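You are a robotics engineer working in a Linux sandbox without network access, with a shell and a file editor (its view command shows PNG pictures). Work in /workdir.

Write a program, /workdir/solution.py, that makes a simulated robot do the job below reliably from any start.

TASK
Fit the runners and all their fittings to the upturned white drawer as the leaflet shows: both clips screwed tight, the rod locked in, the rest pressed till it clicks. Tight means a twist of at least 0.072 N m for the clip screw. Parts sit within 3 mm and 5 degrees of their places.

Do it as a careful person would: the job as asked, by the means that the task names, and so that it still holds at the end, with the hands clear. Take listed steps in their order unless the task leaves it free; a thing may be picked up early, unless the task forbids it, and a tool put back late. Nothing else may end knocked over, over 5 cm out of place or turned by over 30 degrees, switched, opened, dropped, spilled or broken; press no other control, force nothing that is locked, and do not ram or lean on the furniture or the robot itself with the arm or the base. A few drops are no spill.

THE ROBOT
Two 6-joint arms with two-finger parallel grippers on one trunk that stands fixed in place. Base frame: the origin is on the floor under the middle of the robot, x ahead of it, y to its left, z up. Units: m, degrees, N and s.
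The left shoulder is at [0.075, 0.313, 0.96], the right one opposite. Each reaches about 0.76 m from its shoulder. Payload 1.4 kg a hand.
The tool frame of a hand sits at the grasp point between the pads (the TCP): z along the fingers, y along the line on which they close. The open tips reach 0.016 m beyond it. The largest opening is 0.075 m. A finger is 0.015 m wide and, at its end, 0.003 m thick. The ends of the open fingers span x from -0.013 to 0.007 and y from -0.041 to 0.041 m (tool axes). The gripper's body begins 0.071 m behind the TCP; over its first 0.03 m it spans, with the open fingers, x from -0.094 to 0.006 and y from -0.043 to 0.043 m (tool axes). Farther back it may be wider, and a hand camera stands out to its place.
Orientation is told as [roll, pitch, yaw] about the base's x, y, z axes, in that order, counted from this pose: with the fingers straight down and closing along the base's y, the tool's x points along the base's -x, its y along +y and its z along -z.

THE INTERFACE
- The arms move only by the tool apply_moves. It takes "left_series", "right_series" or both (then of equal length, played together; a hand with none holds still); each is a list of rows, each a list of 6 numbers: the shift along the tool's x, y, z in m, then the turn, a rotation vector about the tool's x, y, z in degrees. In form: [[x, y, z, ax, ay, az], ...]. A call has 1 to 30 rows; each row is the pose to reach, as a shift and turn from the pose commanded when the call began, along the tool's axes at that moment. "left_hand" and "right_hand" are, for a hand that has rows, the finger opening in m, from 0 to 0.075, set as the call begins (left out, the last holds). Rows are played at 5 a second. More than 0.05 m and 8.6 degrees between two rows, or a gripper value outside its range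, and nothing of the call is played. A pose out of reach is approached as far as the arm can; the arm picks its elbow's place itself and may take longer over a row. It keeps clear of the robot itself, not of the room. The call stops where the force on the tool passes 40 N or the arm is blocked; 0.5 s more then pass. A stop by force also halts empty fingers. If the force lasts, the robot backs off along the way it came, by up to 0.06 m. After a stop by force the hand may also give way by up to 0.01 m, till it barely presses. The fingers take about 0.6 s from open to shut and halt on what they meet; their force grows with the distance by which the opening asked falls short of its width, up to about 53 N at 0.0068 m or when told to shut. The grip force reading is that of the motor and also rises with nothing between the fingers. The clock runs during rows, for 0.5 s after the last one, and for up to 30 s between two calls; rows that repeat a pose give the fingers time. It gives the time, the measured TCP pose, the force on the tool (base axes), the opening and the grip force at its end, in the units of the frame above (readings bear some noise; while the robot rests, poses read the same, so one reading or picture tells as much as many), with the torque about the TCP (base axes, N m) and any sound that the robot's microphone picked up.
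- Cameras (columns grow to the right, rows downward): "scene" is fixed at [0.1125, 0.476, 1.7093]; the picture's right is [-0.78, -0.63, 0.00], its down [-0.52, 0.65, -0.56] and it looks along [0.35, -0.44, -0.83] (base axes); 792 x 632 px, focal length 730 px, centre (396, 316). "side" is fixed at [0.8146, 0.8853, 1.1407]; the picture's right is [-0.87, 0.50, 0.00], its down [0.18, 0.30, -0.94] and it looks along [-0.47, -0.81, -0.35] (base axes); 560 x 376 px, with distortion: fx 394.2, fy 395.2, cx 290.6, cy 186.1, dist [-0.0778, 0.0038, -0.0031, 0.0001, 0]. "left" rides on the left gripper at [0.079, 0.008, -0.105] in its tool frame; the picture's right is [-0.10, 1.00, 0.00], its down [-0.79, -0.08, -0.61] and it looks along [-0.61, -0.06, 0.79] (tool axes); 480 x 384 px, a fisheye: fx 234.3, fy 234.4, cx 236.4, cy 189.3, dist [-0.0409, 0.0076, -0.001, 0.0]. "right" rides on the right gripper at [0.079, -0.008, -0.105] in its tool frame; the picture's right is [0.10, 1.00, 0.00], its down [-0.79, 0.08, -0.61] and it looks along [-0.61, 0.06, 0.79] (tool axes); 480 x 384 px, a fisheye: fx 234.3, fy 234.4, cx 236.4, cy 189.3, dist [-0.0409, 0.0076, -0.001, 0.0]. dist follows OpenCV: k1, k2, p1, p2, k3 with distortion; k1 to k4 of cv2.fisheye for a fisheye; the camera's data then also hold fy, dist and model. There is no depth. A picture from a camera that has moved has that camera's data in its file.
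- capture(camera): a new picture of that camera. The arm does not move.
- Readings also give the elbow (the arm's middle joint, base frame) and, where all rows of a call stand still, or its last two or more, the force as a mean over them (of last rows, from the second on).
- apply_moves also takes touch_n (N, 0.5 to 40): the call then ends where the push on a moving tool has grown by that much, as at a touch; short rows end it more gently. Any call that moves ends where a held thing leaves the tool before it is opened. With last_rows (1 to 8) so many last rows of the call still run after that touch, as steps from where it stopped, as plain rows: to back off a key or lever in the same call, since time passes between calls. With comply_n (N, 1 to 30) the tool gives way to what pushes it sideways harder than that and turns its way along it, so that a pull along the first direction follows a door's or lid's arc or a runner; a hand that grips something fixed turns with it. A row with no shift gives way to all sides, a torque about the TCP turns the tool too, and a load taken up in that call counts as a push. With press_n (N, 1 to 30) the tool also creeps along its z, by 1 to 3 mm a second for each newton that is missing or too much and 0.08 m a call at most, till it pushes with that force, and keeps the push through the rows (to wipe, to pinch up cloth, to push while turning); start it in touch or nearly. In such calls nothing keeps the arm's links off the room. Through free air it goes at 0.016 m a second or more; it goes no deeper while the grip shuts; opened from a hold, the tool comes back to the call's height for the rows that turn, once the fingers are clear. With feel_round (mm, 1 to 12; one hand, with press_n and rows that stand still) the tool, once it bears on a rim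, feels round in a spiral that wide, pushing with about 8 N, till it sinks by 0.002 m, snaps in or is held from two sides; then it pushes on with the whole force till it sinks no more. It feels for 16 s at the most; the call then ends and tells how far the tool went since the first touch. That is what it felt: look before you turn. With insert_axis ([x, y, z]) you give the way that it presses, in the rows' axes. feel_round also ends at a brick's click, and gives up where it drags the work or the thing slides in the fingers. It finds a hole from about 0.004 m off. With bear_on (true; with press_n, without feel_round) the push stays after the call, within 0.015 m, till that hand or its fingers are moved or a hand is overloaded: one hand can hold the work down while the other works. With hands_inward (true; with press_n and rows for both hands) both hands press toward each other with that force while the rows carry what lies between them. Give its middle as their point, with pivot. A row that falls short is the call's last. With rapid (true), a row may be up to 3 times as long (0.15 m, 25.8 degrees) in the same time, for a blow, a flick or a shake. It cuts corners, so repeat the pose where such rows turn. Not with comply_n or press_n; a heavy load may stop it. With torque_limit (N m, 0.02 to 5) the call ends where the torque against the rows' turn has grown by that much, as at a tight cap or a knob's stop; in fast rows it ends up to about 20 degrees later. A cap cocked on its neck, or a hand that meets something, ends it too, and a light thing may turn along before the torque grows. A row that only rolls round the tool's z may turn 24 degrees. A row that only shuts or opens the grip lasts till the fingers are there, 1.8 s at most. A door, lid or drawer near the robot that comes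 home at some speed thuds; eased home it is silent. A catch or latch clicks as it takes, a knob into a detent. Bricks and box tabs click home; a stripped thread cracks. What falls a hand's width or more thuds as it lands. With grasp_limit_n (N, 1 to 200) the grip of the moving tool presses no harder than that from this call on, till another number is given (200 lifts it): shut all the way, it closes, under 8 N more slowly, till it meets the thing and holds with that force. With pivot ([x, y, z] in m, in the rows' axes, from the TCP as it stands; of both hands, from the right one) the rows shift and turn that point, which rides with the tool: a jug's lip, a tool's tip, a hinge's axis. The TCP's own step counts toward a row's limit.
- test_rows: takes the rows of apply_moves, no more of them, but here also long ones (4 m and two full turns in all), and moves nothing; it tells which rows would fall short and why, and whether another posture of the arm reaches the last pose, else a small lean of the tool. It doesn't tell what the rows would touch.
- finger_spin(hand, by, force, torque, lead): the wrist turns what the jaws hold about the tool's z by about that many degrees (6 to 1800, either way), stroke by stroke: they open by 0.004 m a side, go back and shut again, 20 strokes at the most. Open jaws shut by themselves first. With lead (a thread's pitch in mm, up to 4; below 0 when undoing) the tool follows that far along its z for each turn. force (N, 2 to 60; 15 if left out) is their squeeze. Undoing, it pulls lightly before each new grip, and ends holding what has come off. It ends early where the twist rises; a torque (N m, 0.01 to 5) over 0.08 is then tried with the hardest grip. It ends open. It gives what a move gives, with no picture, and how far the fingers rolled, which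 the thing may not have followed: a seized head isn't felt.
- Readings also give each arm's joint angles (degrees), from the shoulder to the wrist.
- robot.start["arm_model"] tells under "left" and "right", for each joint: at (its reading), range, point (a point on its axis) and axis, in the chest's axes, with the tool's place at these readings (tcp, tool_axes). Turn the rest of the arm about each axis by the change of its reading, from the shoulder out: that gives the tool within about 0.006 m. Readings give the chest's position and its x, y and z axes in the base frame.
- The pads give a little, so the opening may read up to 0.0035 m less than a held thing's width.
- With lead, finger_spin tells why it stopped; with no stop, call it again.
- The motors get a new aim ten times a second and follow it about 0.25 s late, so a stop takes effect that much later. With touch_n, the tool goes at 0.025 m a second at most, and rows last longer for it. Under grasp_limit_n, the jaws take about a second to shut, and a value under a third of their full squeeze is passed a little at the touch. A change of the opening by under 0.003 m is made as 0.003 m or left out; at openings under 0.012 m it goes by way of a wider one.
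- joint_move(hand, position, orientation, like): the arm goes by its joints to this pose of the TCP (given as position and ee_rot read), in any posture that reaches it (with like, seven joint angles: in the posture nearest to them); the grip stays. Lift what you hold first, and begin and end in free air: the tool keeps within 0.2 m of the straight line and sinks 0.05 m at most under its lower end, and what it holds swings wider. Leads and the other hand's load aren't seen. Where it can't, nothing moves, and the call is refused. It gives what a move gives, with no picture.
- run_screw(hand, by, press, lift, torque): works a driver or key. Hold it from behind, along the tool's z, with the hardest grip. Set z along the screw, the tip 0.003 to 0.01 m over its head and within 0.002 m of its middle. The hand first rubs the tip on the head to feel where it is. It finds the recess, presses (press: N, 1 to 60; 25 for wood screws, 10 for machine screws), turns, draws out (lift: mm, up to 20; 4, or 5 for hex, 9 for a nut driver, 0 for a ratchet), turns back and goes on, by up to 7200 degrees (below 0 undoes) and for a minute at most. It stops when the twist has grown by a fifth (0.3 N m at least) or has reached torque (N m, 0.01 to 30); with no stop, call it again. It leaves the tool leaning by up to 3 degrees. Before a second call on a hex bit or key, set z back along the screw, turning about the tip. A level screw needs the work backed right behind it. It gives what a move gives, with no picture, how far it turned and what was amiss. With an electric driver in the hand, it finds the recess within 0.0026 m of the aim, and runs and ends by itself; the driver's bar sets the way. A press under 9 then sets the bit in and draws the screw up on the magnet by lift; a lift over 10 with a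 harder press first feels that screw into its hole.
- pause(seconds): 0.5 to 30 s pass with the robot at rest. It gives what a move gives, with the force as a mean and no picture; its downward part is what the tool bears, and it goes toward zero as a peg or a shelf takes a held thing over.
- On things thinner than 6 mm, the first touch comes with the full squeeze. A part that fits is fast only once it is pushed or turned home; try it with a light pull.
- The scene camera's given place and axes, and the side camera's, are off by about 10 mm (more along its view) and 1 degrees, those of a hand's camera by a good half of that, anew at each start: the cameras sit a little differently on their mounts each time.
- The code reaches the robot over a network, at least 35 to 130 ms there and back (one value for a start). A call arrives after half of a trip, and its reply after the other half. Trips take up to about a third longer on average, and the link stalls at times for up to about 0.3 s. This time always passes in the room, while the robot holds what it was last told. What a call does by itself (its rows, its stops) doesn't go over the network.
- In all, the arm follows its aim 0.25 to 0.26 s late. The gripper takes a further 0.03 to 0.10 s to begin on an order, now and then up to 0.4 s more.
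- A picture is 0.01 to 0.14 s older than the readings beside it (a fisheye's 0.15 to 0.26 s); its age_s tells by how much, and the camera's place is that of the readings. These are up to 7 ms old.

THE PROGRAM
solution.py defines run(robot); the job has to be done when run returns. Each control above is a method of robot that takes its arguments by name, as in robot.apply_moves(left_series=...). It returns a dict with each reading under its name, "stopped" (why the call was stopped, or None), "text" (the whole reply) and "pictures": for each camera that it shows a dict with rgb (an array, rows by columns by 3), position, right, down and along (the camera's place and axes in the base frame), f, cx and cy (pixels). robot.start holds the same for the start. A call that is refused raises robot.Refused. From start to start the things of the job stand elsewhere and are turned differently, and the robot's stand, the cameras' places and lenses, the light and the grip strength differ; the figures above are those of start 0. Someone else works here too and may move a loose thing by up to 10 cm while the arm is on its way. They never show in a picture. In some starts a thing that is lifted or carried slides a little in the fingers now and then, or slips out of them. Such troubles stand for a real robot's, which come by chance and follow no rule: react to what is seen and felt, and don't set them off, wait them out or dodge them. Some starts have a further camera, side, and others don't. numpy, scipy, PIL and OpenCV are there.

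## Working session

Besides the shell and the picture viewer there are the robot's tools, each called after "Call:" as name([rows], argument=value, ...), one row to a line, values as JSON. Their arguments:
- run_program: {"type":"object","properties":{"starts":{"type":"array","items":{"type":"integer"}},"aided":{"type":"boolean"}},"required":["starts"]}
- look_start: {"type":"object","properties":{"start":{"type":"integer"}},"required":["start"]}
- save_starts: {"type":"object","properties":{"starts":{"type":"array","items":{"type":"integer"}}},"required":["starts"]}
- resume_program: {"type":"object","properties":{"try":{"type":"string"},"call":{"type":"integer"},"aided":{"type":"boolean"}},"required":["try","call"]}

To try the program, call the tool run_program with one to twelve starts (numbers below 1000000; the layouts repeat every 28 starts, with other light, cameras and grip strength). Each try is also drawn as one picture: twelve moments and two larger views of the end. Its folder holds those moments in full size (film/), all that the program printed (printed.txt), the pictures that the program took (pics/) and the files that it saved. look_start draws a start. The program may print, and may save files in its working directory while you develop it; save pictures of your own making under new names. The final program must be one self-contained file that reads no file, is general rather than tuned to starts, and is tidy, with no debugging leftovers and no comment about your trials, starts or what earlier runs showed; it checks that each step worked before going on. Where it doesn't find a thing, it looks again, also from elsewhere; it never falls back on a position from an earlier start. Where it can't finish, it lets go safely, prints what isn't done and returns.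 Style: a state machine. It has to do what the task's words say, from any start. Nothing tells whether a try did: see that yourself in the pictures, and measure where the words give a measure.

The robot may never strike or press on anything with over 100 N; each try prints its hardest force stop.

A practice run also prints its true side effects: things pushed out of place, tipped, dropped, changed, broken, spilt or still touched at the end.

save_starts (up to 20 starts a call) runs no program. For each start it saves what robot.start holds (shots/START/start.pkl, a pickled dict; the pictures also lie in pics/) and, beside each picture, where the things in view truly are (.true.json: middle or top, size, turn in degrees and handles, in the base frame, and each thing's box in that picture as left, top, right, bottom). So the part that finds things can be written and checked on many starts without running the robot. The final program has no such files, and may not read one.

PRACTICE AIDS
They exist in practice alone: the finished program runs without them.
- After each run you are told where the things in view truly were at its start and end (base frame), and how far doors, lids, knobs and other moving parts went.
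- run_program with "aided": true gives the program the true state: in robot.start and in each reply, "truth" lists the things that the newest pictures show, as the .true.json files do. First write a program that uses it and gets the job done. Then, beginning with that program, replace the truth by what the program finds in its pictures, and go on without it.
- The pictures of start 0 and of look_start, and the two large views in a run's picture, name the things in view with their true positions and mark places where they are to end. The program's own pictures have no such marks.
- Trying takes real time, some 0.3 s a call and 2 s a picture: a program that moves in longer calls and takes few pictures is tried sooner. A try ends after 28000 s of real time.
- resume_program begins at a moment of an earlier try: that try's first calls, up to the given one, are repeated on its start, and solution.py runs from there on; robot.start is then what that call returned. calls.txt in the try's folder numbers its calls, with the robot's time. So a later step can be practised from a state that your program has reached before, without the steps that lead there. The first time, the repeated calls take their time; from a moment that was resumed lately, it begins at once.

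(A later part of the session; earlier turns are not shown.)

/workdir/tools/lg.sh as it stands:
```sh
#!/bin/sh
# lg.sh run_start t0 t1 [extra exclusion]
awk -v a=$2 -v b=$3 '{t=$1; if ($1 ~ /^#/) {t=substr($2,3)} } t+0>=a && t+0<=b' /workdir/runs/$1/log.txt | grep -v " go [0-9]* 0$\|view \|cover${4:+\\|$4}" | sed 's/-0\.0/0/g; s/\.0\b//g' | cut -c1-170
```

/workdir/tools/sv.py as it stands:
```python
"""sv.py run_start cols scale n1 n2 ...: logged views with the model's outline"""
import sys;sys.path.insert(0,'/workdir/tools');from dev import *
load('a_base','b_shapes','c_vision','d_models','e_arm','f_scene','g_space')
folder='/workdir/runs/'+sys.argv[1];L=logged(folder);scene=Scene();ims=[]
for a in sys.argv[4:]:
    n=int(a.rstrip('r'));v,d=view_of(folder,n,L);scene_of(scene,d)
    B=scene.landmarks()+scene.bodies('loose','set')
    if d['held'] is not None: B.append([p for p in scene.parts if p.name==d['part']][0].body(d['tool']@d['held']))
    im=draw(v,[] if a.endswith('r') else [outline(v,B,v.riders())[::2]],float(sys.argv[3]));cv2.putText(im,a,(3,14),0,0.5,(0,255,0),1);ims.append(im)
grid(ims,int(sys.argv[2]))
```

```bash
cd /workdir; sh tools/lg.sh 034_start446 1375 1600 | cut -c1-130 | head -70
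```

```text
 1379 hover 0.95 0.55 [-0.2 -0.3 0.1 0 0 0.3] tilt 90/91 ERR[0.5 0.2 -0.5]
 1388 reach 3 [0.4 -3 -1.9] [1.1 -0.6 -1.3] [-0.8 4.2 0.1 -0.2 0.4 -0.8]
 1390 shut 0.0125 0.0156 59.5
 1390 held 0 0 0 [0 0 0 0 0 0] tilt 90/89 ERR[-5.2 2.7 -1.5]
 1392 leave (-1 lean21f cz0 [-95 -114 107] tilt 0)
 1392 go 4 4
 1400 held 0.92 0.92 12 [0.1 0.1 0.1 0.1 -0.9 0] tilt 1/1 ERR[1.8 -0.4 6]
 1406 dab [0 0 0] [1.8 -1.4 7.2 0 -0.3 -0.1] TRUE([-95 -114 112] -55 2)
 1411 dab [-0.6 0.5 0] [0.8 -0.9 7.1 -0.2 0.2 0.2] TRUE([-96 -114 112] -55 2)
 1411 held 0.94 0.94 9 [0 0 0 0 -0.3 0] tilt 0/2 ERR[1.7 -0.5 6]
 1416 dab [-1.2 1 0] [1 -0.1 7.2 0.2 0.2 0.3] TRUE([-95 -114 112] -55 2)
 1422 dab [-1.9 1.1 0] [0.8 -0.7 7 0 -0.1 0.1] TRUE([-96 -114 112] -55 2)
 1427 dab [-2.3 1.5 0] [0.5 -0.1 7.3 -0.1 -0.2 0] TRUE([-96 -114 112] -55 2)
 1432 dab [-2.9 1.6 0] [0.4 -0.1 7.2 -0.3 -0.5 -0.2] TRUE([-96 -114 112] -55 3)
 1432 held 0.95 0.95 9 [0 0 0 0 -0.2 0] tilt 0/3 ERR[1.5 -0.5 6]
 1437 dab [-3.3 2 0] [-0.2 0.2 7.3 0 0 0] TRUE([-96 -114 112] -55 2)
 1442 dab [-3.7 2.1 0] [3.3 4 11.9 0.6 -0.8 -3.1] TRUE([-92 -110 117] -58 2)
 1453 anchor [-3.1 3.7 -2.5 -2.2 0.2 0.7] 2.333
 1453 held 0.98 0.98 4 [0 0 0 0 0 0] tilt 1/2 ERR[1.5 -0.7 6.4]
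 1460 dab [-1 0.5 0] [0.4 -0.7 7.5 -0.4 -0.1 0.1] TRUE([-96 -114 112] -55 3)
 1466 dab [-1.7 0.9 0] [0.4 0 7.2 -1.2 -0.5 3.4] TRUE([-96 -114 112] -52 3)
 1466 held 0.94 0.94 9 [-0.1 0 0 0 -0.1 0] tilt 1/3 ERR[1.7 -0.4 5.8]
 1471 dab [-2.3 1.1 0] [0.5 -0.6 7.2 -1.4 -1.1 0] TRUE([-96 -114 112] -55 4)
 1476 dab [-2.9 1.5 0] [-0.5 -0.1 7.3 -1.1 -0.6 -3.2] TRUE([-96 -114 112] -58 3)
 1481 dab [-3.2 1.9 0] [-0.4 0.9 12.1 -0.6 -1 0.1] TRUE([-97 -112 117] -55 3)
 1484 held 0.96 0.96 5 [0 0 0 0 -0.3 0] tilt 1/3 ERR[1.5 -1.1 5.8]
 1490 dab [-3.2 1.9 0] [-1.2 2.6 12 -1 -1 3.6] TRUE([-97 -111 117] -51 4)
 1493 held 0.95 0.95 5 [0.1 0 0.1 0 0 0] tilt 2/4 ERR[1.9 -0.9 5.7]
 1496 leave (-1 lean22f cz0 [-95 -114 107] tilt 0)
 1497 held 0.96 0.96 9 [0 0 0 0 -0.4 0] tilt 1/3 ERR[0.9 -0.2 6.4]
 1503 dab [0 0 0] [0 0.1 7.5 -0.6 -0.3 0.1] TRUE([-96 -114 112] -55 3)
 1508 dab [1 -0.5 0] [0.8 -0.6 7.1 -0.5 -0.5 0] TRUE([-95 -114 112] -55 3)
 1508 held 0.95 0.95 7 [0 0 0 0 0 0] tilt 1/3 ERR[0.9 -0.4 5.8]
 1513 dab [-1.2 0.5 0] [0.4 -0.2 7 -0.8 -0.3 0] TRUE([-96 -114 112] -55 3)
 1519 dab [-1.8 0.8 0] [-0.1 -0.5 7.2 -0.5 -0.4 0.1] TRUE([-96 -114 112] -55 3)
 1524 dab [-2.2 1.4 0] [-0.2 0 7.4 -0.3 -0.7 0] TRUE([-96 -114 112] -55 3)
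 1529 dab [-2.8 1.6 0] [-0.7 0.2 7 -0.6 -0.6 0] TRUE([-96 -114 112] -55 3)
 1529 held 0.94 0.94 7 [0 0 0 0 0 0] tilt 1/3 ERR[1.2 -0.3 5.7]
 1534 dab [-3.3 1.8 0] [0.3 0.3 7.4 -0.7 -0.9 0.1] TRUE([-96 -114 112] -55 4)
 1539 dab [-4 2 0] [0.5 3.4 12 -0.5 -1.2 -3.1] TRUE([-95 -110 117] -58 4)
 1542 held 0 0 0 [0 0 0 0 0 0] tilt 2/4 ERR[1.6 -0.5 6]
 1549 dab [-4 2 0] [-1.7 2.3 11.9 -0.5 -1 0.4] TRUE([-98 -111 117] -55 3)
 1551 held 0 0 0 [0 0 0 0 0 0] tilt 1/4 ERR[1.5 -0.7 6.1]
 1558 dab [-4 2 0] [-2.3 2.4 12.3 -1.1 -1.4 3.5] TRUE([-99 -111 117] -51 4)
 1561 held 0 0.56 17 [2.1 -0.1 -0.5 0 36 0] tilt 38/4 ERR[1 -0.1 6.5]
 1568 dab [-4 2 0] [-1.9 2 10 -0.4 -0.5 -0.1] TRUE([-100 -109 116] -57 33)
 1571 held 0.44 0.44 17 [-0.4 0 -0.2 0 -0.6 0] tilt 0/33 ERR[4 -2.1 5]
 1578 dab [-4 2 0] [-2.7 1.7 10.4 -0.2 -0.3 -3.4] TRUE([-102 -109 116] -60 33)
 1580 held 0.41 0.41 16 [0 0 0 0 -0.5 0] tilt 0/33 ERR[3.7 -2.8 4.8]
 1587 dab [-4 2 0] [-1 1.2 10.8 -0.1 -0.5 0.1] TRUE([-100 -109 116] -56 32)
 1589 held 0.45 0.45 16 [0 0 0 0 -0.2 0] tilt 1/32 ERR[3.7 -2.1 5.5]
 1596 dab [-4 2 0] [-1.7 1.1 10.8 -0.3 -0.4 3.6] TRUE([-101 -110 116] -53 32)
 1598 held 0.47 0.47 16 [0 0 0 0 -0.1 0] tilt 1/32 ERR[4.1 -2.4 5.3]
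```

```bash
cd /workdir; sh tools/lg.sh 034_start444 1745 1880 | cut -c1-130 | head -50; echo; sh tools/lg.sh 034_start443 2052 2255 | cut -c1-130 | head -60
```

```text
 1746 leave (-1 lean30c cz0 [99 114 107] tilt 0)
 1750 held 0.66 0.66 111 [0.4 -0.1 0.1 0.1 0.8 -0.1] tilt 1/0 ERR[0 0.7 0.4]
 1759 dab [0 0 0] [-1.1 1.5 1.6 -0.1 0 -0.1] TRUE([98 114 116] 90 1)
 1762 push 17 [-4.2 2.5 -3.2 0.1 0.9 -0.1] [-2.8 0 15.3] () TRUE([98 114 116] 90 1)
   #767 t=1766 apply_moves {'stopped': 'stopped in row 12 (left hand): the arm was blocked; the commanded pose is now the measured
 1766 push 22 [-2.2 1 0.5 0.1 0.2 0] [-0.3 -0.6 1.6] () TRUE([98 114 116] 90 1)
 1766 held 0.43 0.43 102 [-0.1 0 0 0 -0.3 0] tilt 0/1 ERR[0.1 0.5 0.5]
 1778 anchor [-1.2 4.1 0.7 7 2 0.1] 4.569
 1778 check 0.51 [0.6 0.1 1.3 0 0 0.5] () TRUE([98 114 116] 90 0)
 1778 == left bearing set 2 #775 [99 114 115.8] tilt 0
 1778 take L -0.1/0.5 w22 o36 lean30c cz0 tip [2.8 0 7.9] c [0 1 0] 
 1780 hover 0.46 0.55 [0.3 0.1 0.4 -0.1 -0.1 0.1] tilt 0/0 ERR[1.3 0.1 0.2]
 1786 reach 1 [1.3 -0.4 -0.4] [0.3 0.3 -0.7] [1.2 3.1 2.8 -1.2 0.9 0.2]
 1788 shut 0.0213 0.0216 55.6
 1788 held 0.47 0.47 101 [-0.2 0 0.1 -0.1 0.3 0.1] tilt 0/0 ERR[1.5 0.6 0.2]
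 1791 push 17 [-2.1 2 -3.5 0.3 0.9 0.1] [-5 0.8 14.6] () TRUE([98 114 116] 90 0)
   #783 t=1794 apply_moves {'stopped': 'stopped in row 12 (left hand): the arm was blocked; the commanded pose is now the measured
 1794 push 22 [-0.3 0.6 0.2 0.1 0 0] [-0.6 -0.2 2.7] () TRUE([98 114 116] 90 0)
 1794 held 0.46 0.46 101 [0 0 0 -0.1 0 0.1] tilt 0/0 ERR[1.7 0.6 0.1]
 1797 fast False [8.8 -4.5 19] ()
 1808 anchor [-0.4 6.1 0.2 7.1 1.8 1.5] 6.296
 1808 leave (-1 lean30c cz0 [99 114 107] tilt 0)
 1809 held 0.66 0.66 109 [0.1 0 0 0 0.3 -0.1] tilt 1/0 ERR[1 0.1 0.3]
 1817 dab [0 0 0] [0.1 -0.6 1.5 0.1 0 0.1] TRUE([98 114 116] 90 1)
 1820 push 17 [-2.2 2.5 -3.2 0.4 0.6 -0.1] [-2.3 0.6 14.9] () TRUE([98 114 116] 90 1)
   #797 t=1824 apply_moves {'stopped': 'stopped in row 12 (left hand): the arm was blocked; the commanded pose is now the measured
 1824 push 22 [-0.6 0.1 0.7 0.4 0 0.1] [-0.1 1.1 2.4] () TRUE([98 114 116] 90 1)
 1824 held 0.45 0.6 52 [5.3 0.2 -4.1 0.1 15.9 0.2] tilt 16/1 ERR[-3.2 0.6 0.6]
 1835 anchor [-0.5 6.6 -2.4 7 2.7 1.7] 5.668
 1835 leave (4 lean5c cz0 [-90 306.1 27.1] tilt 41)
 1842 held 0.6 0.6 63 [0.3 -0.1 0.4 0 -0.6 -0.3] tilt 42/26 ERR[-0.7 3.4 2]
 1854 laid [-88.4 301.6 34.4] TRUE([-88 295 33] 1 37)
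 1860 sighting ((left bearing 0.83)) 0.13 tilt 39/37 ERR[0.1 0 0.3]
 1860 == left bearing loose 3 #813 [-87.9 295 33.3] tilt 39
 1860 take L -0.2/0.4 w22 o36 lean9f cz0 tip [2.8 0 7.9] c [0 1 0] 
 1866 hover 0.8 1 [-0.1 -0.1 0 -0.3 0.1 0] tilt 39/37 ERR[0 -0.1 0.2]
 1877 reach 3 [-1 0.9 -2.6] [1.3 -0.1 1.1] [1.2 3.5 2.8 -1.4 0.9 0.3]
 1879 shut 0.0211 0.0216 55.1
 1879 held 0.72 0.72 109 [-0.1 -0.1 0 0.1 -0.8 -0.2] tilt 38/37 ERR[-0.1 -0.1 0.3]

 2052 check 0.38 [0 0 0.1 0.2 -0.1 -0.3] (snap) TRUE([97.4 114.9 115] -86 0)
 2052 == rod slot 0 #908 [0 395 36] tilt 0
 2052 take L 0.1/1.1 w8 o22 lean30c cz0 tip [-2.8 0 4.5] c [0 1 0] 
 2056 hover 0.35 0.9 [1.5 -0.1 0.1 0 -0.1 -0.2] tilt 0/9 ERR[-2.6 -0.1 0.1]
 2065 reach 2 [-3.4 4 -1.9] [-0.1 0.8 -1.1] [1 0.7 4.2 -1.5 -1.4 0]
 2066 shut 0.0067 0.00827 52.3
 2066 held 0.33 0.33 51 [0.2 -0.2 0 0 0.8 0.1] tilt 179/9 ERR[-1.8 -0.8 0]
 2069 leave (-1 lean34c cz0.3 [99 0 119] tilt 165)
 2074 held 0.47 0.47 52 [-0.1 -0.1 -0.1 0.1 0.1 0.1] tilt 165/7 ERR[1.1 3.8 -0.6]
 2081 dab [0 0 0] [2.5 -1.2 16.4 -1.3 -0.5 -0.3] TRUE([102.2 -4.6 136] -87 8)
 2084 held 0.5 0.5 52 [0.1 -0.2 0.1 0.1 0.3 0.2] tilt 165/7 ERR[0.7 3.7 -0.5]
 2091 dab [-0.9 3.9 0] [-0.3 2.6 14 -1.5 0.5 -0.1] TRUE([99.4 -1.4 134] -86 7)
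 2093 held 0.51 0.51 52 [0 -0.1 0 0 -0.1 0] tilt 165/7 ERR[0.7 3.5 -0.5]
 2100 dab [-0.8 -2.8 0] [0.6 -2.7 15.6 -0.9 0.2 0.1] TRUE([100.1 -6.5 136] -86 7)
 2103 held 0.52 0.52 52 [0 0 0 0 0 0.1] tilt 165/7 ERR[0.7 3.6 0]
 2110 dab [-1 7.5 0] [2.3 11 15.7 -0.2 -0.4 0.1] TRUE([100.9 6.5 136] -86 7)
 2113 held 0.41 0.41 52 [0 -0.1 0 0 0 0] tilt 165/7 ERR[0 3.8 -0.9]
 2120 dab [-1.8 -7.9 0] [3.4 -11 16.8 -2.3 -0.8 -0.2] TRUE([102.7 -13.6 137] -86 7)
 2123 held 0.49 0.49 50 [0 0.1 0.1 -0.1 1.6 -0.1] tilt 164/7 ERR[0 4.1 -0.4]
 2132 dab [-1.8 -0.9 0] [-1.2 -2.5 11.7 -1.7 0.3 -0.1] TRUE([98.1 -6.3 132] -86 6)
 2134 held 0.41 0.41 49 [-0.7 -0.2 -0.5 0.1 0.1 0.2] tilt 166/6 ERR[0.1 2.7 0]
 2141 dab [-1.4 10.4 0] [2.1 13.5 16.4 -0.1 -0.7 0.1] TRUE([102 9.5 136] -85 5)
 2144 held 0.46 0.46 49 [-0.1 0 0 0 0 -0.1] tilt 164/5 ERR[0.3 3.5 -0.4]
 2151 dab [-2.1 -11.6 0] [-1 -14.5 17 -2.3 0.3 -0.7] TRUE([99.4 -17.4 137] -86 4)
 2154 held 0.45 0.45 47 [0.1 0.1 0.1 0 0.8 -0.1] tilt 165/4 ERR[-0.2 3.9 0]
 2163 dab [-2.1 0.9 0] [1.3 4 12.7 -1 0 0.6] TRUE([101.4 -0.5 132] -85 4)
 2166 held 0.49 0.49 47 [0.3 -0.1 0.3 0 0.9 0] tilt 165/5 ERR[-0.3 3.1 -0.8]
 2173 dab [-2.6 -3.8 0] [0 -4.9 14.5 -1.5 -0.2 0.3] TRUE([100 -7.5 135] -86 5)
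 2176 held 0.46 0.46 46 [0.1 0 0.1 0 -0.1 0] tilt 164/5 ERR[-0.2 2.8 -0.5]
 2183 dab [-2.5 4.2 0] [1.4 6.2 16 -0.5 -0.8 0] TRUE([100.7 3.5 136] -86 4)
 2185 held 0.4 0.4 45 [0.1 0.1 0.1 0 0.3 0] tilt 164/4 ERR[0.3 2.8 -0.5]
 2192 dab [-3 -6.2 0] [-1.4 -9.9 16.1 -2 -0.2 -0.7] TRUE([97.7 -12.3 137] -86 4)
 2195 held 0.42 0.42 46 [0.2 0 0.2 -0.1 -0.1 -0.1] tilt 165/3 ERR[0 3.3 -1.3]
 2202 dab [-2.5 9.5 0] [1.7 10.7 15.3 -0.3 -0.8 0.3] TRUE([99.9 6.6 136] -85 4)
 2205 held 0.38 0.38 45 [0.3 0 0.2 0 0.6 0] tilt 164/4 ERR[0.5 3.3 -1.5]
 2212 dab [-3.1 -9.1 0] [-0.4 -11.2 15.9 -1.8 -0.2 0.2] TRUE([98.5 -15.4 137] -86 4)
 2215 held 0.48 0.48 46 [0.6 0.1 0.4 0 0.2 -0.1] tilt 164/4 ERR[0.9 4.2 -2.2]
 2218 leave (-1 lean38c cz0.3 [99 0 119] tilt 165)
 2219 held 0.47 0.47 46 [0.1 0.1 0.1 0 0.1 0] tilt 165/3 ERR[0.7 3.5 -1.7]
 2228 dab [0 0 0] [-1.3 -3 13 -1.9 0.4 -0.1] TRUE([98.1 -6.3 135] -86 4)
 2230 held 0.47 0.47 47 [0 0 0 0 -0.4 0] tilt 165/3 ERR[1.5 3.2 -1.8]
 2239 dab [0.4 4.5 0] [-1.1 6 -2.2 -0.5 -0.2 -0.1] TRUE([97.6 1.7 119] -86 4)
 2246 push 6 [-0.3 1.3 -2.6 -0.3 0 0] [0.3 -1.1 3.1] () TRUE([97.6 1.7 119] -86 3)
 2249 held 0.51 0.51 39 [-0.2 0 -0.1 0 0.6 0] tilt 165/3 ERR[1.2 -2.3 -1.8]
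 2254 check 0.5 [-0.4 0.3 -0.9 -0.3 0 -0.1] () TRUE([97.6 1.7 119] -86 3)
 2254 == right lock loose 1 #994 [14.7 -448.3 7] tilt 1
 2254 take R 0.4/1.4 w22 o36 lean30c cz0 tip [2.8 0 4.7] c [0 1 0] 
```

```bash
cd /workdir; for r in 428 431 438; do grep -B7 -A3 TROUBLE runs/034_start$r/log.txt | grep -v " go [0-9]* 0$\|view \|cover" | sed 's/-0\.0/0/g; s/\.0\b//g' | cut -c1-230; echo =====; done | head -120
```

```text
 1093 == right wheel loose 0 #497 [-184.5 -362.4 7.6] tilt 40
 1093 take R 0.8/0.9 w22 o36 lean50c cz0 tip [1.7 0 3.2] c [0 1 0] 
 1098 hover 0.54 1 [0.6 -0.3 0 -0.4 0.8 -2.2] tilt 39/38 ERR[1.1 -0.6 -0.3]
   #503 t=1107 apply_moves {'stopped': 'stopped in row 5 (right hand): the force on the tool passed its limit at 40 N (the readings are from after the stop); the commanded pose is now the measured one', 'stopped in row 5 (right ha
 1107 TROUBLE grasp Trouble() (grasp reach)
 1120 anchor [-0.8 -1.4 -0.5 1.5 0.4 0.8] 0.2672
 1120 == right wheel loose 2 #510 [-183.9 -362.6 7.7] tilt 39
 1120 take R 1.3/2 w22 o36 lean21c cz-0.2 tip [-0.4 0 4.8] c [0 1 0] 
=====
   #646 t=1430 apply_moves {'left hand out of reach, approached as far as the arm can': "row 1 (row 1: the arm would meet the robot's body; short by 0.027 m and 0 degrees)"}
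   #647 t=1431 apply_moves {'left hand out of reach, approached as far as the arm can': "row 1 (row 1: the arm would meet the robot's body; short by 0.029 m and 0 degrees)"}
   #648 t=1432 apply_moves {'left hand out of reach, approached as far as the arm can': "row 1 (row 1: the arm would meet the robot's body; short by 0.027 m and 0 degrees)"}
   #649 t=1433 apply_moves {'left hand out of reach, approached as far as the arm can': "row 1 (row 1: the arm would meet the robot's body; short by 0.028 m and 0 degrees)"}
   #650 t=1433 apply_moves {'left hand out of reach, approached as far as the arm can': "row 1 (row 1: the arm would meet the robot's body; short by 0.027 m and 0 degrees)"}
   #651 t=1434 apply_moves {'left hand out of reach, approached as far as the arm can': "row 1 (row 1: the arm would meet the robot's body; short by 0.026 m and 0 degrees)"}
   #652 t=1435 apply_moves {'left hand out of reach, approached as far as the arm can': "row 1 (row 1: the arm would meet the robot's body; short by 0.025 m and 0 degrees)"}
 1435 TROUBLE grasp Trouble() (grasp hover)
 1449 anchor [-0.2 -7.3 0.5 3.4 1.3 1.9] 2.392
 1449 == left buffer loose 3 #659 [-212.8 190.1 7.9] tilt 90
 1449 take L 4.6/6.7 w16 o30 lean50c cz0 tip [0.5 0 5.4] c [0 1 0] 
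--
   #721 t=1576 apply_moves {'left hand out of reach, approached as far as the arm can': "row 1 (row 1: the arm would meet the robot's body; short by 0.028 m and 0 degrees)"}
   #722 t=1577 apply_moves {'left hand out of reach, approached as far as the arm can': "row 1 (row 1: the arm would meet the robot's body; short by 0.027 m and 0 degrees)"}
   #723 t=1578 apply_moves {'left hand out of reach, approached as far as the arm can': "row 1 (row 1: the arm would meet the robot's body; short by 0.027 m and 0 degrees)"}
   #724 t=1579 apply_moves {'left hand out of reach, approached as far as the arm can': "row 1 (row 1: the arm would meet the robot's body; short by 0.028 m and 0 degrees)"}
   #725 t=1580 apply_moves {'left hand out of reach, approached as far as the arm can': "row 1 (row 1: the arm would meet the robot's body; short by 0.028 m and 0 degrees)"}
   #726 t=1580 apply_moves {'left hand out of reach, approached as far as the arm can': "row 1 (row 1: the arm would meet the robot's body; short by 0.027 m and 0 degrees)"}
   #727 t=1581 apply_moves {'left hand out of reach, approached as far as the arm can': "row 1 (row 1: the arm would meet the robot's body; short by 0.027 m and 0 degrees)"}
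 1581 TROUBLE grasp Trouble() (grasp hover)
 1595 anchor [-3.1 -0.1 -4.3 10.3 1.5 -4.8] 2.3
 1595 == left buffer loose 6 #734 [-220.3 186 7.7] tilt 90
 1595 take L 4.8/6.9 w16 o30 lean50c cz0 tip [0.5 0 5.4] c [0 1 0] 
 1595 go 4 7.703
   #736 t=1607 apply_moves {'stopped': "stopped in row 7 (left hand): the force on the tool passed its limit at 42 N (the readings are from after the stop) (hand on the robot's body); the commanded pose is now the measured one", '
 1607 TROUBLE grasp Trouble() (grasp hover)
 1621 anchor [-2.9 5.3 5.4 2.3 -2.6 -14.7] 4.265
 1621 == left buffer loose 8 #743 [-220.3 186 7.7] tilt 90
 1621 take L 0.2/9.8 w15 o29 lean10f cz0 tip [-4 0 4.7] c [0 1 0] 
--
 2562 held 0.54 0.54 68 [-0.3 0 -0.2 -0.1 0.2 0.1] tilt 1/0 ERR[2.6 -0.6 -1.1]
 2572 dab [0 0 0] [3.9 -0.1 2.8 0.2 -0.6 -0.3] TRUE([98.3 114.3 131] -92 0)
 2579 dab [-1.4 0 0] [2.9 0.9 2.7 0 -0.5 -0.2] TRUE([98.3 114.3 131] -92 0)
 2584 dab [-2.3 -0.3 0] [5.4 0.6 6.8 0 -1.7 -0.1] TRUE([98.3 114.3 131] -92 0)
 2596 anchor [-0.5 13 5.8 -14.7 1.9 -2.2] 12.99
 2604 anchor [-0.9 13.5 -0.4 1.1 0.5 -2.1] 11.31
 2604 TROUBLE insert Trouble() (insert rise)
 2616 anchor [0.6 -2 -34.4 19 -3 -0.8] 15.6
 2624 anchor [0.6 5.7 -4.5 5.2 0.8 -0.4] 2.377
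 2624 check 0.72 [0.5 -0.6 0.6 0.3 0.2 -0.3] (snap) TRUE([98.3 114.3 131] -92 0)
 2624 drag left 04271 lean40c cz0 [-63.7 395 34.7]
   #1182 t=2627 apply_moves {'stopped': 'stopped in row 12 (left hand): the arm was blocked (hand on something outside); the commanded pose is now the measured one', 'stopped in row 12 (left hand)': 'the arm was blocked (hand on s
 2627 TROUBLE drag Trouble() (drag hover)
 2641 anchor [-2.3 -0.4 -13.3 -8.9 6.8 -2.1] 14.64
 2649 anchor [-1.1 -1.2 1.4 -0.9 0.4 -1.4] 0.7262
 2649 drag left 04271 lean40c cz0 [-63.7 395 34.7]
=====
 1756 sighting ((left damper 0.77)) 0.11 tilt 91/90 ERR[0.9 0.9 -0.4]
 1756 == left damper loose 11 #831 [-91.4 290.2 25.6] tilt 91
 1756 take L 1.6/10.4 w22 o36 lean48c cz0 tip [3.6 -0.6 4.8] c [0 0 1] 
   #832 t=1760 apply_moves {'left hand out of reach, approached as far as the arm can': "row 10 (row 10: the arm would meet the robot's body; short by 0.004 m and 0 degrees)"}
   #833 t=1761 apply_moves {'left hand out of reach, approached as far as the arm can': "row 1 (row 1: the arm would meet the robot's body; short by 0.018 m and 0 degrees)"}
   #834 t=1762 apply_moves {'left hand out of reach, approached as far as the arm can': "row 1 (row 1: the arm would meet the robot's body; short by 0.033 m and 0 degrees)"}
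 1762 TROUBLE grasp Trouble() (grasp hover)
 1776 anchor [0.6 -6.4 -1.5 3.5 -0.1 -0.3] 2.018
 1776 == left damper loose 13 #841 [-91.4 290.2 25.6] tilt 91
 1776 take L 2.9/10.7 w52 o66 lean51c cz0 tip [0 -5.3 8.8] c [1 0 0] 
--
 2193 == right bearing loose 2 #1018 [4.6 -332.9 30.5] tilt 33
 2193 take R 0.7/1.1 w22 o36 lean38c cz-0.5 tip [2.3 0 10.7] c [0 1 0] 
 2198 hover 0.88 0.9 [0.1 0.4 -0.4 -0.6 0.9 -0.3] tilt 33/33 ERR[0 0.8 -0.9]
   #1021 t=2202 apply_moves {'stopped': 'stopped in row 16 (right hand): the force on the tool passed its limit at 40 N (the readings are from after the stop); the commanded pose is now the measured one', 'stopped in row 16 (right
 2202 TROUBLE grasp Trouble() (grasp reach)
 2215 anchor [0.5 1.3 -1.8 -1.5 0.3 0.2] 0.9951
 2215 == right bearing loose 4 #1028 [4.9 -332.4 30.1] tilt 33
 2215 take R 1.7/2.1 w22 o36 lean38c cz0.5 tip [2.3 0 10.7] c [0 1 0] 
=====
```

```bash
cd /workdir; cat src/g_space.py; grep -h " go " runs/034*/log.txt | awk '$4>0{print $4}' | sort -n | awk '{b=int($1);h[b]++}END{for(k in h)print k,h[k]}' | sort -n | tr '\n' ';'; grep -c " go " runs/034*/log.txt
```

```text
# ---------------------------------------------------------------- free space

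MARGINS = (0.5, 1.5, 2.5, 4, 6, 9, 13, 18)
HEADROOM = (0.3, 0.7, 1.0, 1.2, 4, 8, 12, 17)
BALLS, BALL_MARGINS, BALL_LEVELS = (21, 35, 47), (0, 3, 6), (0, 2, 3, len(MARGINS))
CORNER, CELLS = vec(-0.48, -0.68), (940, 1360)
TRAVEL = 5


def hand_points():
    """Points on a hand's skin in mm, with the finger that carries each and how much extra room it wants."""
    rows = []
    profile = np.array(FINGER)[::-1]
    for z in (TIP / MM, 8, 5, 2, -1, -4, -8, -13, -18, -24, -30, -37, -45, -53, -62, -71):
        near, far, a, b, c, d = (np.interp(z, profile[:, 0], profile[:, k]) for k in range(1, 7))
        zone = int(z < -6) + int(z < -32)
        for s in np.linspace(0, 1, 2 + int((near - far) / (7, 10, 20)[zone])):
            skin = [c + s * (d - c)] + [a + s * (b - a)] * (s in (0, 1))
            rows += [[near + s * (far - near), side * y, z, side, zone] for y in skin for side in (1, -1)]
    rows += [[x, y, z, 0, 2] for x in (-94, -69, -44, -19, 6) for y in (-43, 0, 43) for z in (-71, -86, -101) if y or x in (-94, 6)]
    rows += [[-88, 0, -115, 0, 2], [10, 0, -114, 0, 3], [35, 0, -114, 0, 3], [58, 0, -114, 0, 3]]
    return np.array(sorted(rows, key=lambda row: row[4]), np.float32)


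SKIN = hand_points()
TIP_SKIN = int((SKIN[:, 4] == 0).sum())


def skin_at(R, p, opening, rows=SKIN):
    points = (rows[:, :3] * MM) @ R.transpose(0, 2, 1).astype(np.float32) + p[:, None].astype(np.float32)
    return points + rows[:, 3:4] * (R[:, :, 1] * (np.asarray(opening) / 2).reshape(-1, 1)).astype(np.float32)[:, None]


def paint_heights(heights, bodies):
    for body in bodies:
        for s in body.shape.solids:
            if s.flat:
                continue
            V = apply(body.T, s.V)
            low = np.clip(np.floor((V[:, :2].min(0) - CORNER) / MM), 0, CELLS).astype(int)
            high = np.clip(np.ceil((V[:, :2].max(0) - CORNER) / MM), 0, CELLS).astype(int)
            x, y = (CORNER[k] + (np.arange(low[k], high[k]) + 0.5) * MM for k in (0, 1))
            top, bottom = np.full((len(x), len(y)), 1.0), np.full((len(x), len(y)), -1.0)
            for n, d in zip(s.N @ body.T[:3, :3].T, s.D):
                level = -(d - n @ body.T[:3, 3] + n[0] * x[:, None] + n[1] * y) / (n[2] if abs(n[2]) > 1e-5 else 1e-5)
                top, bottom = (np.minimum(top, level), bottom) if n[2] > -1e-5 else (top, np.maximum(bottom, level))
            window = heights[low[0]:high[0], low[1]:high[1]]
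            np.maximum(window, np.where(top >= bottom, top * 1e4, -1000).astype(np.int16), out=window)
    return heights


def ground_heights(table, feet):
    """The table at this pose, with the leaflets behind the board and the room's sides, in tenths of a mm."""
    u, v = np.meshgrid(*[CORNER[k] / MM + np.arange(CELLS[k], dtype=np.float32) + 0.5 for k in (0, 1)], indexing='ij')
    x, y = (a * u + b * v + c / MM for a, b, _, c in inv(table)[:2])
    heights = np.where(x > -196, 0.0, -100.0)
    behind = x - foot_at(feet, y * MM) / MM + 4
    heights = np.where(behind > 0, np.minimum(1.74 * behind, 270), heights)
    heights[(y > 640) & (x > -196)] = 100
    heights[y < -585] = 600
    return (heights * 10).astype(np.int16)


def disk(radius):
    s = np.arange(-int(radius + 0.5), int(radius + 0.5) + 1)
    return (np.hypot(s[:, None], s) <= radius + 0.5).astype(np.uint8)


class Space:
    """Height maps of what stands on the table, grown by several margins."""

    def __init__(self, scene, without=None):
        self.table = scene.table.T
        self.heights = grown = paint_heights(scene.ground.copy(), scene.landmarks(without) + scene.surroundings(without)[1:])
        self.fine = np.empty((len(MARGINS), *CELLS), np.int16)
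        reached = 0
        for k, (margin, headroom) in enumerate(zip(MARGINS, HEADROOM)):
            grown, reached = cv2.dilate(grown, disk(int(margin + 0.5) - reached)), int(margin + 0.5)
            self.fine[k] = grown + int(10 * headroom)
        small = cv2.dilate(self.heights, np.ones((4, 4), np.uint8), anchor=(0, 0))[::4, ::4]
        self.coarse = np.array([np.max([cv2.dilate(small, disk(s * r / 4)) + int(10 * r * math.sqrt(1 - max(s - 0.2, 0) ** 2))
                                        for s in (0.3, 0.55, 0.8, 1.0)], 0) for r in BALLS])

    @staticmethod
    def cells(points, size=1):
        i, j = (np.clip(((points[..., k] - CORNER[k]) * (1000 / size)).astype(np.int32), 0, CELLS[k] // size - 1) for k in (0, 1))
        return i * (CELLS[1] // size) + j

    def height(self, points, level=None):
        return (self.heights if level is None else self.fine[level]).ravel()[self.cells(np.asarray(points))] * 1e-4

    def levels(self, points, zones, most):
        """For each set of points, how many of the margins it keeps: 0 means that it strikes something."""
        cells, z = self.cells(points) + zones * self.heights.size, points[..., 2] * 1e4
        kept, alive = np.zeros(len(points), int), np.arange(len(points))
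        for level in range(most):
            at = np.minimum(cells[alive] + level * self.heights.size, cells[alive] % self.heights.size + self.fine[1:].size)
            alive = alive[(z[alive] > self.fine.ravel()[at]).all(1)]
            kept[alive] += 1
        return kept

    def clearance(self, hand, R, p, q, opening, most=4, spare=0.0):
        """The number of margins that the hand keeps at each of these poses."""
        opening = np.broadcast_to(opening, len(p))
        centres, sizes = balls_at(hand, R, p, q), np.array([0, 1, 1, 2, 2, 2])
        over = centres[..., 2] - self.coarse.ravel()[self.cells(centres, 4) + sizes * self.coarse[0].size] * 1e-4
        kept = np.minimum(np.take(BALL_LEVELS, np.searchsorted(BALL_MARGINS, (over.min(1) - spare) / MM)), most)
        for rows in (SKIN[:TIP_SKIN], SKIN[TIP_SKIN:]):
            alive = np.flatnonzero(kept)
            for i in np.array_split(alive, 1 + len(alive) // 2000):
                kept[i] = np.minimum(kept[i], self.levels(skin_at(R[i], p[i], opening[i], rows), rows[:, 4].astype(np.int32), most))
        return kept

    def sight(self, eyes, point):
        """Whether the point can be seen from each of these places."""
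        s = np.r_[np.arange(0.004, 0.04, 0.004), np.arange(0.04, 0.2, 0.01)]
        ways = (eyes - point) / np.linalg.norm(eyes - point, axis=1, keepdims=True)
        line = point + ways[:, None] * s[:, None]
        return (line[..., 2] > self.height(line)).all(1)


def stack(poses):
    poses = np.asarray(poses)
    return poses[:, :3, :3], poses[:, :3, 3]


def route(arm, space, goal, load=None):
    """Joint angles to pass on the way to the joint angles goal, clear of everything; load is points in the tool frame."""
    hand, start, opening = arm.hand, arm.q, max(arm.opening, arm.width)

    def raised(q, height, back):
        T = forward(hand, q)
        inward = unit((shoulder(hand) - T[:3, 3]) * vec(1, 1, 0))
        return np.clip(solve(hand, shifted(T, height * EZ + back * inward)), FLOOR + 0.06, HIGH - 0.06)

    def kept(stops):
        path = np.vstack([np.linspace(a, b, 2 + int(np.abs(b - a).max() / 0.03)) for a, b in zip(stops, stops[1:])])
        R, p = arm.calibration.true_many(path)
        levels = space.clearance(hand, R, p, path, opening, TRAVEL + 1, 0.001)
        if load is not None:
            levels = np.minimum(levels, space.levels(load @ R.transpose(0, 2, 1) + p[:, None], 0, TRAVEL + 1))
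        ends = [np.linalg.norm(p - p[k], axis=1) + 0.15 * np.abs(path - path[k]).max(1) for k in (0, -1)]
        wanted = np.minimum(np.minimum(levels[0] + ends[0] // 0.02, levels[-1] + ends[1] // 0.02), TRAVEL + 1)
        room = room_of(hand, path, opening)
        cramped = np.maximum(min(room[0], room[-1], 2.0) - 0.5 - room, 0).sum()
        overboard = 0 if load is None else np.maximum(min(p[0, 0], p[-1, 0], -0.15) - 0.012 - p[:, 0], 0).sum() / 0.05
        floor = np.minimum(np.minimum(p[0, 2] + 0.3 * ends[0], p[-1, 2] + 0.3 * ends[1]) - 0.008, 0.065)
        skimming = np.maximum(floor - p[:, 2], 0).sum() / 0.03
        return float(np.sum(np.maximum(wanted - levels, 0) ** 2 * (1 + 3 * (levels < 2))) + cramped + overboard + skimming)

    plans = [[start, goal]]
    low = [forward(hand, q)[2, 3] - TABLE_HEIGHT for q in (start, goal)]
    for top in (0.06, 0.1, 0.14, 0.18, 0.22, 0.27):
        for back in (0.0, 0.05, -0.06, -0.12):
            lifts = [[raised(q, h, back * (h > 0.03)) for h in sorted({min(top - z, 0.03), top - z}) if h > 0]
                     for q, z in zip((start, goal), low)]
            plans.append([start] + lifts[0] + lifts[1][::-1] + [goal])
    for top in (0.2, 0.27):
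        lifts = [raised(q, max(top - z, 0), 0) for q, z in zip((start, goal), low)]
        plans.append([start, lifts[0], arm.rest, lifts[1], goal])
    backed = [[solve(hand, forward(hand, q) @ pose(None, -0.07 * EZ))] if room_of(hand, raised(q, 0.04, 0)[None], opening)[0] < 1 else []
              for q in (start, goal)]
    if any(backed):
        plans += [[start] + backed[0] + plan[1 + 2 * len(backed[0]):-1 - 2 * len(backed[1])] + backed[1] + [goal] for plan in plans]
    faults = []
    for plan in plans:
        faults.append(kept(plan))
        if faults[-1] == 0:
            break
    return plans[int(np.argmin(faults))][1:], min(faults)


def attitudes(leans, step):
    """Tool orientations: every lean in every direction, with every roll."""
    turns = [turn(EZ, a) @ turn(EY, -lean) @ turn(EZ, roll - a) @ DOWN for lean in leans
             for a in np.arange(0, 360, 360 / max(1, round(360 * math.sin(math.radians(lean)) / step)))
             for roll in np.arange(-180, 180, step)]
    return np.array(turns)


VIEW_ATTITUDES = attitudes((0, 15, 30, 45, 60), 20)
VIEW_RAYS = np.array([[0, -0.15, 1], [0, -0.5, 1], [0.45, -0.25, 1], [-0.45, -0.25, 1], [0, 0.1, 1]])


def viewpoint(arm, space, point, distance, others=(), steep=1.0):
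    """Joint angles from which the hand's camera sees the point well, and from another side than the others did."""
    rays = VIEW_RAYS / np.linalg.norm(VIEW_RAYS, axis=1, keepdims=True)
    spots = np.vstack([apply(arm.mount, rays * distance * s) for s in (1, 1.25, 1.6, 2.1)])
    R = np.repeat(VIEW_ATTITUDES, len(spots), 0)
    p = point - (VIEW_ATTITUDES @ spots.T).transpose(0, 2, 1).reshape(-1, 3)
    q, room = arm.calibration.joints_many(R, p)
    eyes = p + R @ arm.mount[:3, 3]
    far = np.linalg.norm(eyes - point, axis=1)
    ways = (eyes - point) / far[:, None]
    cost = 3 * np.log(far / distance) + steep * 3 * (1 - ways[:, 2]) + 0.5 * np.abs(q - arm.q).max(1) \
        + np.tile([0, 0.2, 0.3, 0.3, 0.3], len(p) // len(rays))
    for eye in others:
        cost += 4 * np.exp(-(np.degrees(np.arccos(np.clip(ways @ unit(eye - point), -1, 1))) / 32) ** 2)
    for shunned in arm.shunned:
        cost += 8 * np.exp(-((q - shunned) ** 2).sum(1) / 0.3)
    tips = p[:, 2] + TIP * R[:, 2, 2] - 0.04 * np.abs(R[:, 2, 1])
    order = np.flatnonzero((room > 4) & (tips > max(point[2] + 0.022, 0.036)))
    order = order[np.argsort(cost[order])][:1500]
    if not len(order):
        return None
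    free = space.clearance(arm.hand, R[order], p[order], q[order], WIDEST, TRAVEL + 3, 0.006) > TRAVEL + 2
    hidden = sum(~space.sight(eyes[order], point + d * EZ) for d in (0.0, 0.006, 0.014))
    eye, spot = (apply(inv(arm.calibration.base), P) for P in (eyes[order], point))
    passing = eye + (spot - eye) * np.clip((eye[:, 2:] - 0.857) / np.maximum(eye[:, 2:] - spot[2], MM), 0, 1)
    hidden = hidden + np.clip((0.195 - passing[:, 0]) / 0.005, 0, 6) * (np.abs(passing[:, 1]) < 0.47)
    total = cost[order] + hidden + 100 * ~free
    return q[order[total.argmin()]] if total.min() < 50 else None
0 1;1 3;2 4;4 8;5 2;7 2;8 2;9 1;15 2;20 2;21 2;27 1;40 1;57 1;71 1;76 1;120 1;126 1;189 1;466 1;792 1;2168 1;2312 1;3004 1;3176 1;runs/034_start426/log.txt:152
runs/034_start428/log.txt:168
runs/034_start430/log.txt:90
runs/034_start431/log.txt:197
runs/034_start432/log.txt:195
runs/034_start437/log.txt:124
runs/034_start438/log.txt:191
runs/034_start443/log.txt:155
runs/034_start444/log.txt:121
runs/034_start446/log.txt:111
```

```bash
cd /workdir; sh tools/lg.sh 034_start431 1415 1450 "row 1 " | cut -c1-150; echo; sh tools/lg.sh 034_start431 1560 1650 "row 1 " | cut -c1-150;  sh tools/lg.sh 034_start431 2550 2700 | cut -c1-150
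```

```text
 1417 sighting ((right lock 0.67)) 0.07 tilt 26
 1417 spot [189.1 -313.8 7] -0.9 right lock
 1417 == left buffer loose 1 #642 [-212.8 190.1 7.9] tilt 90
 1417 take L 3.1/4.2 w16 o25 lean61c cz0.3 tip [3.5 0 5.1] c [0 1 0] 
 1417 go 3 120
 1424 go 4 1.205
   #644 t=1429 apply_moves {'left hand out of reach, approached as far as the arm can': "row 21 (row 21: the arm would meet the robot's body; short by
 1435 TROUBLE grasp Trouble() (grasp hover)
 1449 anchor [-0.2 -7.3 0.5 3.4 1.3 1.9] 2.392
 1449 == left buffer loose 3 #659 [-212.8 190.1 7.9] tilt 90
 1449 take L 4.6/6.7 w16 o30 lean50c cz0 tip [0.5 0 5.4] c [0 1 0] 
 1449 drag left 0.0139 lean10f cz0 [-57.8 395 33.4]

 1564 sighting ((right lock 0.69)) 0.05 tilt 26
 1564 spot [188.4 -313.3 7] -0.9 right lock
 1564 == left buffer loose 4 #717 [-220.3 186 7.7] tilt 90
 1564 take L 3.1/4.2 w16 o25 lean62c cz0.3 tip [3.5 0 5.1] c [0 1 0] 
 1564 go 3 126
 1570 go 4 0.1318
   #719 t=1575 apply_moves {'left hand out of reach, approached as far as the arm can': "row 21 (row 21: the arm would meet the robot's body; short by
 1581 TROUBLE grasp Trouble() (grasp hover)
 1595 anchor [-3.1 -0.1 -4.3 10.3 1.5 -4.8] 2.3
 1595 == left buffer loose 6 #734 [-220.3 186 7.7] tilt 90
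 1595 take L 4.8/6.9 w16 o30 lean50c cz0 tip [0.5 0 5.4] c [0 1 0] 
 1595 go 4 7.703
   #736 t=1607 apply_moves {'stopped': "stopped in row 7 (left hand): the force on the tool passed its limit at 42 N (the readings are from after the 
 1607 TROUBLE grasp Trouble() (grasp hover)
 1621 anchor [-2.9 5.3 5.4 2.3 -2.6 -14.7] 4.265
 1621 == left buffer loose 8 #743 [-220.3 186 7.7] tilt 90
 1621 take L 0.2/9.8 w15 o29 lean10f cz0 tip [-4 0 4.7] c [0 1 0] 
 1626 hover 0.6 0.96 [-0.1 0.1 -0.6 0.2 -0.2 -1] tilt 91/91 ERR[0.2 0.4 -0.9]
 1644 reach 6 [-3.5 2.1 -0.5] [-1.6 1.5 -0.3] [2 1.7 1.5 1.7 -2 1.4]
 1646 shut 0.0127 0.01549 50.7
 1646 held 0.46 0.46 24 [-0.4 0 -0.1 0 0.1 0] tilt 91/92 ERR[0.2 0.8 -2.9]
 1648 leave (0 lean10f cz0 [-101.3 230 25.8] tilt 90)
 2554 anchor [-0.6 34.1 -45.7 23.4 0.9 0.1] 9.711
 2562 anchor [-0.9 5.2 7.4 -7.8 0.4 1] 6.142
 2562 held 0.54 0.54 68 [-0.3 0 -0.2 -0.1 0.2 0.1] tilt 1/0 ERR[2.6 -0.6 -1.1]
 2572 dab [0 0 0] [3.9 -0.1 2.8 0.2 -0.6 -0.3] TRUE([98.3 114.3 131] -92 0)
 2579 dab [-1.4 0 0] [2.9 0.9 2.7 0 -0.5 -0.2] TRUE([98.3 114.3 131] -92 0)
 2584 dab [-2.3 -0.3 0] [5.4 0.6 6.8 0 -1.7 -0.1] TRUE([98.3 114.3 131] -92 0)
 2596 anchor [-0.5 13 5.8 -14.7 1.9 -2.2] 12.99
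 2604 anchor [-0.9 13.5 -0.4 1.1 0.5 -2.1] 11.31
 2604 TROUBLE insert Trouble() (insert rise)
 2616 anchor [0.6 -2 -34.4 19 -3 -0.8] 15.6
 2624 anchor [0.6 5.7 -4.5 5.2 0.8 -0.4] 2.377
 2624 check 0.72 [0.5 -0.6 0.6 0.3 0.2 -0.3] (snap) TRUE([98.3 114.3 131] -92 0)
 2624 drag left 04271 lean40c cz0 [-63.7 395 34.7]
   #1182 t=2627 apply_moves {'stopped': 'stopped in row 12 (left hand): the arm was blocked (hand on something outside); the commanded pose is now the
 2627 TROUBLE drag Trouble() (drag hover)
 2641 anchor [-2.3 -0.4 -13.3 -8.9 6.8 -2.1] 14.64
 2649 anchor [-1.1 -1.2 1.4 -0.9 0.4 -1.4] 0.7262
 2649 drag left 04271 lean40c cz0 [-63.7 395 34.7]
 2658 reach 2 [-1.5 -0.3 -2.1] [0.4 0.6 -1] [2 2.3 0.6 2.7 -1.7 1.4]
 2661 pull 6 -0.1351 [2.5 -1.6 -7.2] 0.0199
 2662 pull 7 0.1096 [4.7 -1.3 -7.3] 0.0199
 2663 pull 8 0.04445 [5.6 0.4 -7.8] 0.0199
 2664 pull 9 -0.1292 [6 -0.3 -7.8] 0.0199
 2665 pull 10 -0.3373 [6.3 0.6 -7.6] 0.0199
 2666 pull 11 -0.6192 [9.7 0.7 -3.9] 0.0199
 2667 pull 12 -0.9072 [10.9 -1.2 -3.3] 0.0199
 2668 pull 13 -1.565 [12.6 1.1 -3.9] 0.0199
 2669 pull 14 -2.325 [12.7 0 -4.1] 0.0199
 2670 pull 15 -3.919 [13.9 0.5 -2] 0.0199
 2671 pull 16 -4.314 [15.2 2.1 -3.2] 0.0199
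 2672 pull 17 -7.1 [15.5 0.9 -2] 0.0199
 2673 pull 17 -14.98 [11.9 0.7 -1.1] 0.0199
 2674 pull 17 -24.12 [12.8 0.3 0] 0.0199
 2675 pull 17 -33.68 [12.5 0.4 1.1] 0.0199
 2676 pull 17 -43.44 [12.4 0 0.5] 0.0199
 2692 moved [1.4 -3.2 5.7] (TRUE [0 -2.5 6]) corr [-1 0.1 0 0 0 -0.4]
 2697 END sim 2697 calls 1226 real 4426 cpu 129 rss 393 apply_moves 3940 capture 349
```

```bash
cd /workdir; awk '{t=$1; if ($1 ~ /^#/) {t=substr($2,3)} } t+0>=2500 && t+0<=2660' runs/034_start431/log.txt | cut -c1-200; ls runs/034_start431/film; grep -n "go [0-9]* [1-9][0-9]" runs/034*/log.txt | cut -c1-80
```

```text
   #1122 t=2502 apply_moves {'heard': 'snap'}
 2502 push 17 [-4.0 0.6 -3.5 -0.2 0.7 0.5] [-4.5 -2.5 13.5] (snap) 
 2509   view 231 #1126 0.64 [-0.1 -0.6 0.4 0.0 -0.0 -0.1]
 2509 check 0.72 [0.4 0.1 -0.3 -0.4 1.1 0.0] (snap) 
 2509 == left lock loose 0 #1126 [-88.7 300.8 24.5] tilt 1
 2509 take L 0.5/1.3 w22 o36 lean20c cz-0.0 tip [-2.1 0.0 4.3] c [0.0 1.0 0.0] 
 2509 go 1 20
 2513 go 1 0
 2516   view 232 #1129 0.61 [-0.3 0.6 -0.4 0.1 0.1 0.2]
 2516 cover 1318 1197
 2516 hover 0.66 0.91 [0.1 0.1 -0.3 0.3 -1.0 -0.5] tilt 1/0 ERR[-0.6 0.6 -0.8]
 2526 reach 3 [-0.2 2.2 -0.3] [-0.9 0.3 -0.4] [2.1 1.9 0.5 2.8 -2.0 1.6]
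 2527 shut 0.0209 0.022 50.8
 2527   view 233 #1135 0.62 [0.3 -0.4 0.2 0.0 0.0 -0.0]
 2527 held 0.44 0.44 66 [-0.2 0.1 0.1 -0.0 -0.2 0.1] tilt 1/0 ERR[-0.3 -0.4 -0.8]
 2530 leave (-1 lean19c cz-0.0 [99.0 114.0 129.0] tilt 0)
 2530 go 3 0
 2533   view 234 #1138 0.38 [0.0 0.0 0.0 0.0 0.0 0.0]
 2533 held 0.55 0.55 66 [0.1 0.1 0.2 -0.1 -1.8 0.2] tilt 3/1 ERR[-1.8 1.5 -5.9]
 2539 dab [0.0 0.0 0.0] [-3.8 0.5 5.0 -0.4 1.4 0.1] TRUE([90.3 114.9 136.0] -92 4)
   #1142 t=2545 apply_moves {'heard': 'snap'}
 2545 dab [1.3 -0.2 0.0] [10.2 -0.9 7.3 -0.3 -1.8 0.2] TRUE([99.3 113.4 131.0] -92 2)
 2554 anchor [-0.6 34.1 -45.7 23.4 0.9 0.1] 9.711
 2562 anchor [-0.9 5.2 7.4 -7.8 0.4 1.0] 6.142
 2562   view 235 #1152 0.45 [-2.5 0.5 2.5 -0.1 -0.2 -0.2]
 2562 held 0.54 0.54 68 [-0.3 -0.0 -0.2 -0.1 0.2 0.1] tilt 1/0 ERR[2.6 -0.6 -1.1]
 2572 dab [0.0 0.0 0.0] [3.9 -0.1 2.8 0.2 -0.6 -0.3] TRUE([98.3 114.3 131.0] -92 0)
 2579 dab [-1.4 0.0 0.0] [2.9 0.9 2.7 0.0 -0.5 -0.2] TRUE([98.3 114.3 131.0] -92 0)
 2584 dab [-2.3 -0.3 0.0] [5.4 0.6 6.8 -0.0 -1.7 -0.1] TRUE([98.3 114.3 131.0] -92 0)
 2596 anchor [-0.5 13.0 5.8 -14.7 1.9 -2.2] 12.99
 2604 anchor [-0.9 13.5 -0.4 1.1 0.5 -2.1] 11.31
 2604 TROUBLE insert Trouble() (insert rise)
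 2616 anchor [0.6 -2.0 -34.4 19.0 -3.0 -0.8] 15.6
 2624 anchor [0.6 5.7 -4.5 5.2 0.8 -0.4] 2.377
 2624   view 236 #1181 0.59 [-0.7 -0.6 0.9 -0.1 -0.2 0.0]
 2624 check 0.72 [0.5 -0.6 0.6 0.3 0.2 -0.3] (snap) TRUE([98.3 114.3 131.0] -92 0)
 2624 drag left -0.04271 lean40c cz0.0 [-63.7 395.0 34.7]
 2624 go 1 0
   #1182 t=2627 apply_moves {'stopped': 'stopped in row 12 (left hand): the arm was blocked (hand on something outside); the commanded pose is now the measured one', 'stopped in row 12 (left hand)': '
 2627 TROUBLE drag Trouble() (drag hover)
 2641 anchor [-2.3 -0.4 -13.3 -8.9 6.8 -2.1] 14.64
 2649 anchor [-1.1 -1.2 1.4 -0.9 0.4 -1.4] 0.7262
 2649 drag left -0.04271 lean40c cz0.0 [-63.7 395.0 34.7]
 2649 go 1 0
 2650   view 237 #1195 0.64 [0.6 0.5 0.2 0.2 -0.0 0.3]
 2658 reach 2 [-1.5 -0.3 -2.1] [0.4 0.6 -1.0] [2.0 2.3 0.6 2.7 -1.7 1.4]
00_0s.png
01_53s.png
02_150s.png
03_240s.png
04_472s.png
05_733s.png
06_1001s.png
07_1233s.png
08_1648s.png
09_2028s.png
10_2629s.png
11_2697s.png
runs/034_start431/log.txt:37:   64 go 3 3176
runs/034_start431/log.txt:461: 1243 go 3 3004
runs/034_start431/log.txt:478: 1257 go 3 71
runs/034_start431/log.txt:529: 1355 go 3 2312
runs/034_start431/log.txt:547: 1380 go 3 21
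runs/034_start431/log.txt:561: 1404 go 3 792
runs/034_start431/log.txt:571: 1417 go 3 120
runs/034_start431/log.txt:614: 1495 go 3 2168
runs/034_start431/log.txt:632: 1521 go 3 21
runs/034_start431/log.txt:646: 1545 go 3 189
runs/034_start431/log.txt:659: 1564 go 3 126
runs/034_start431/log.txt:720: 1718 go 3 20
runs/034_start431/log.txt:847: 2034 go 5 15
runs/034_start431/log.txt:913: 2181 go 4 27.58
runs/034_start431/log.txt:926: 2215 go 4 466.6
runs/034_start431/log.txt:1006: 2431 go 3 57
runs/034_start431/log.txt:1048: 2509 go 1 20
runs/034_start437/log.txt:545: 1428 go 5 40
runs/034_start444/log.txt:564: 1497 go 4 76
runs/034_start444/log.txt:573: 1522 go 5 15
```

```bash
cd /workdir; export OMP_NUM_THREADS=1; python tools/sv.py 034_start431 2 1.4 234 235 236 237; cp v/a.png v/b.png; python - <<'E'
import cv2
im=cv2.imread('/workdir/runs/034_start431/film/10_2629s.png');print(im.shape)
E
```

```text
(400, 640, 3)
```

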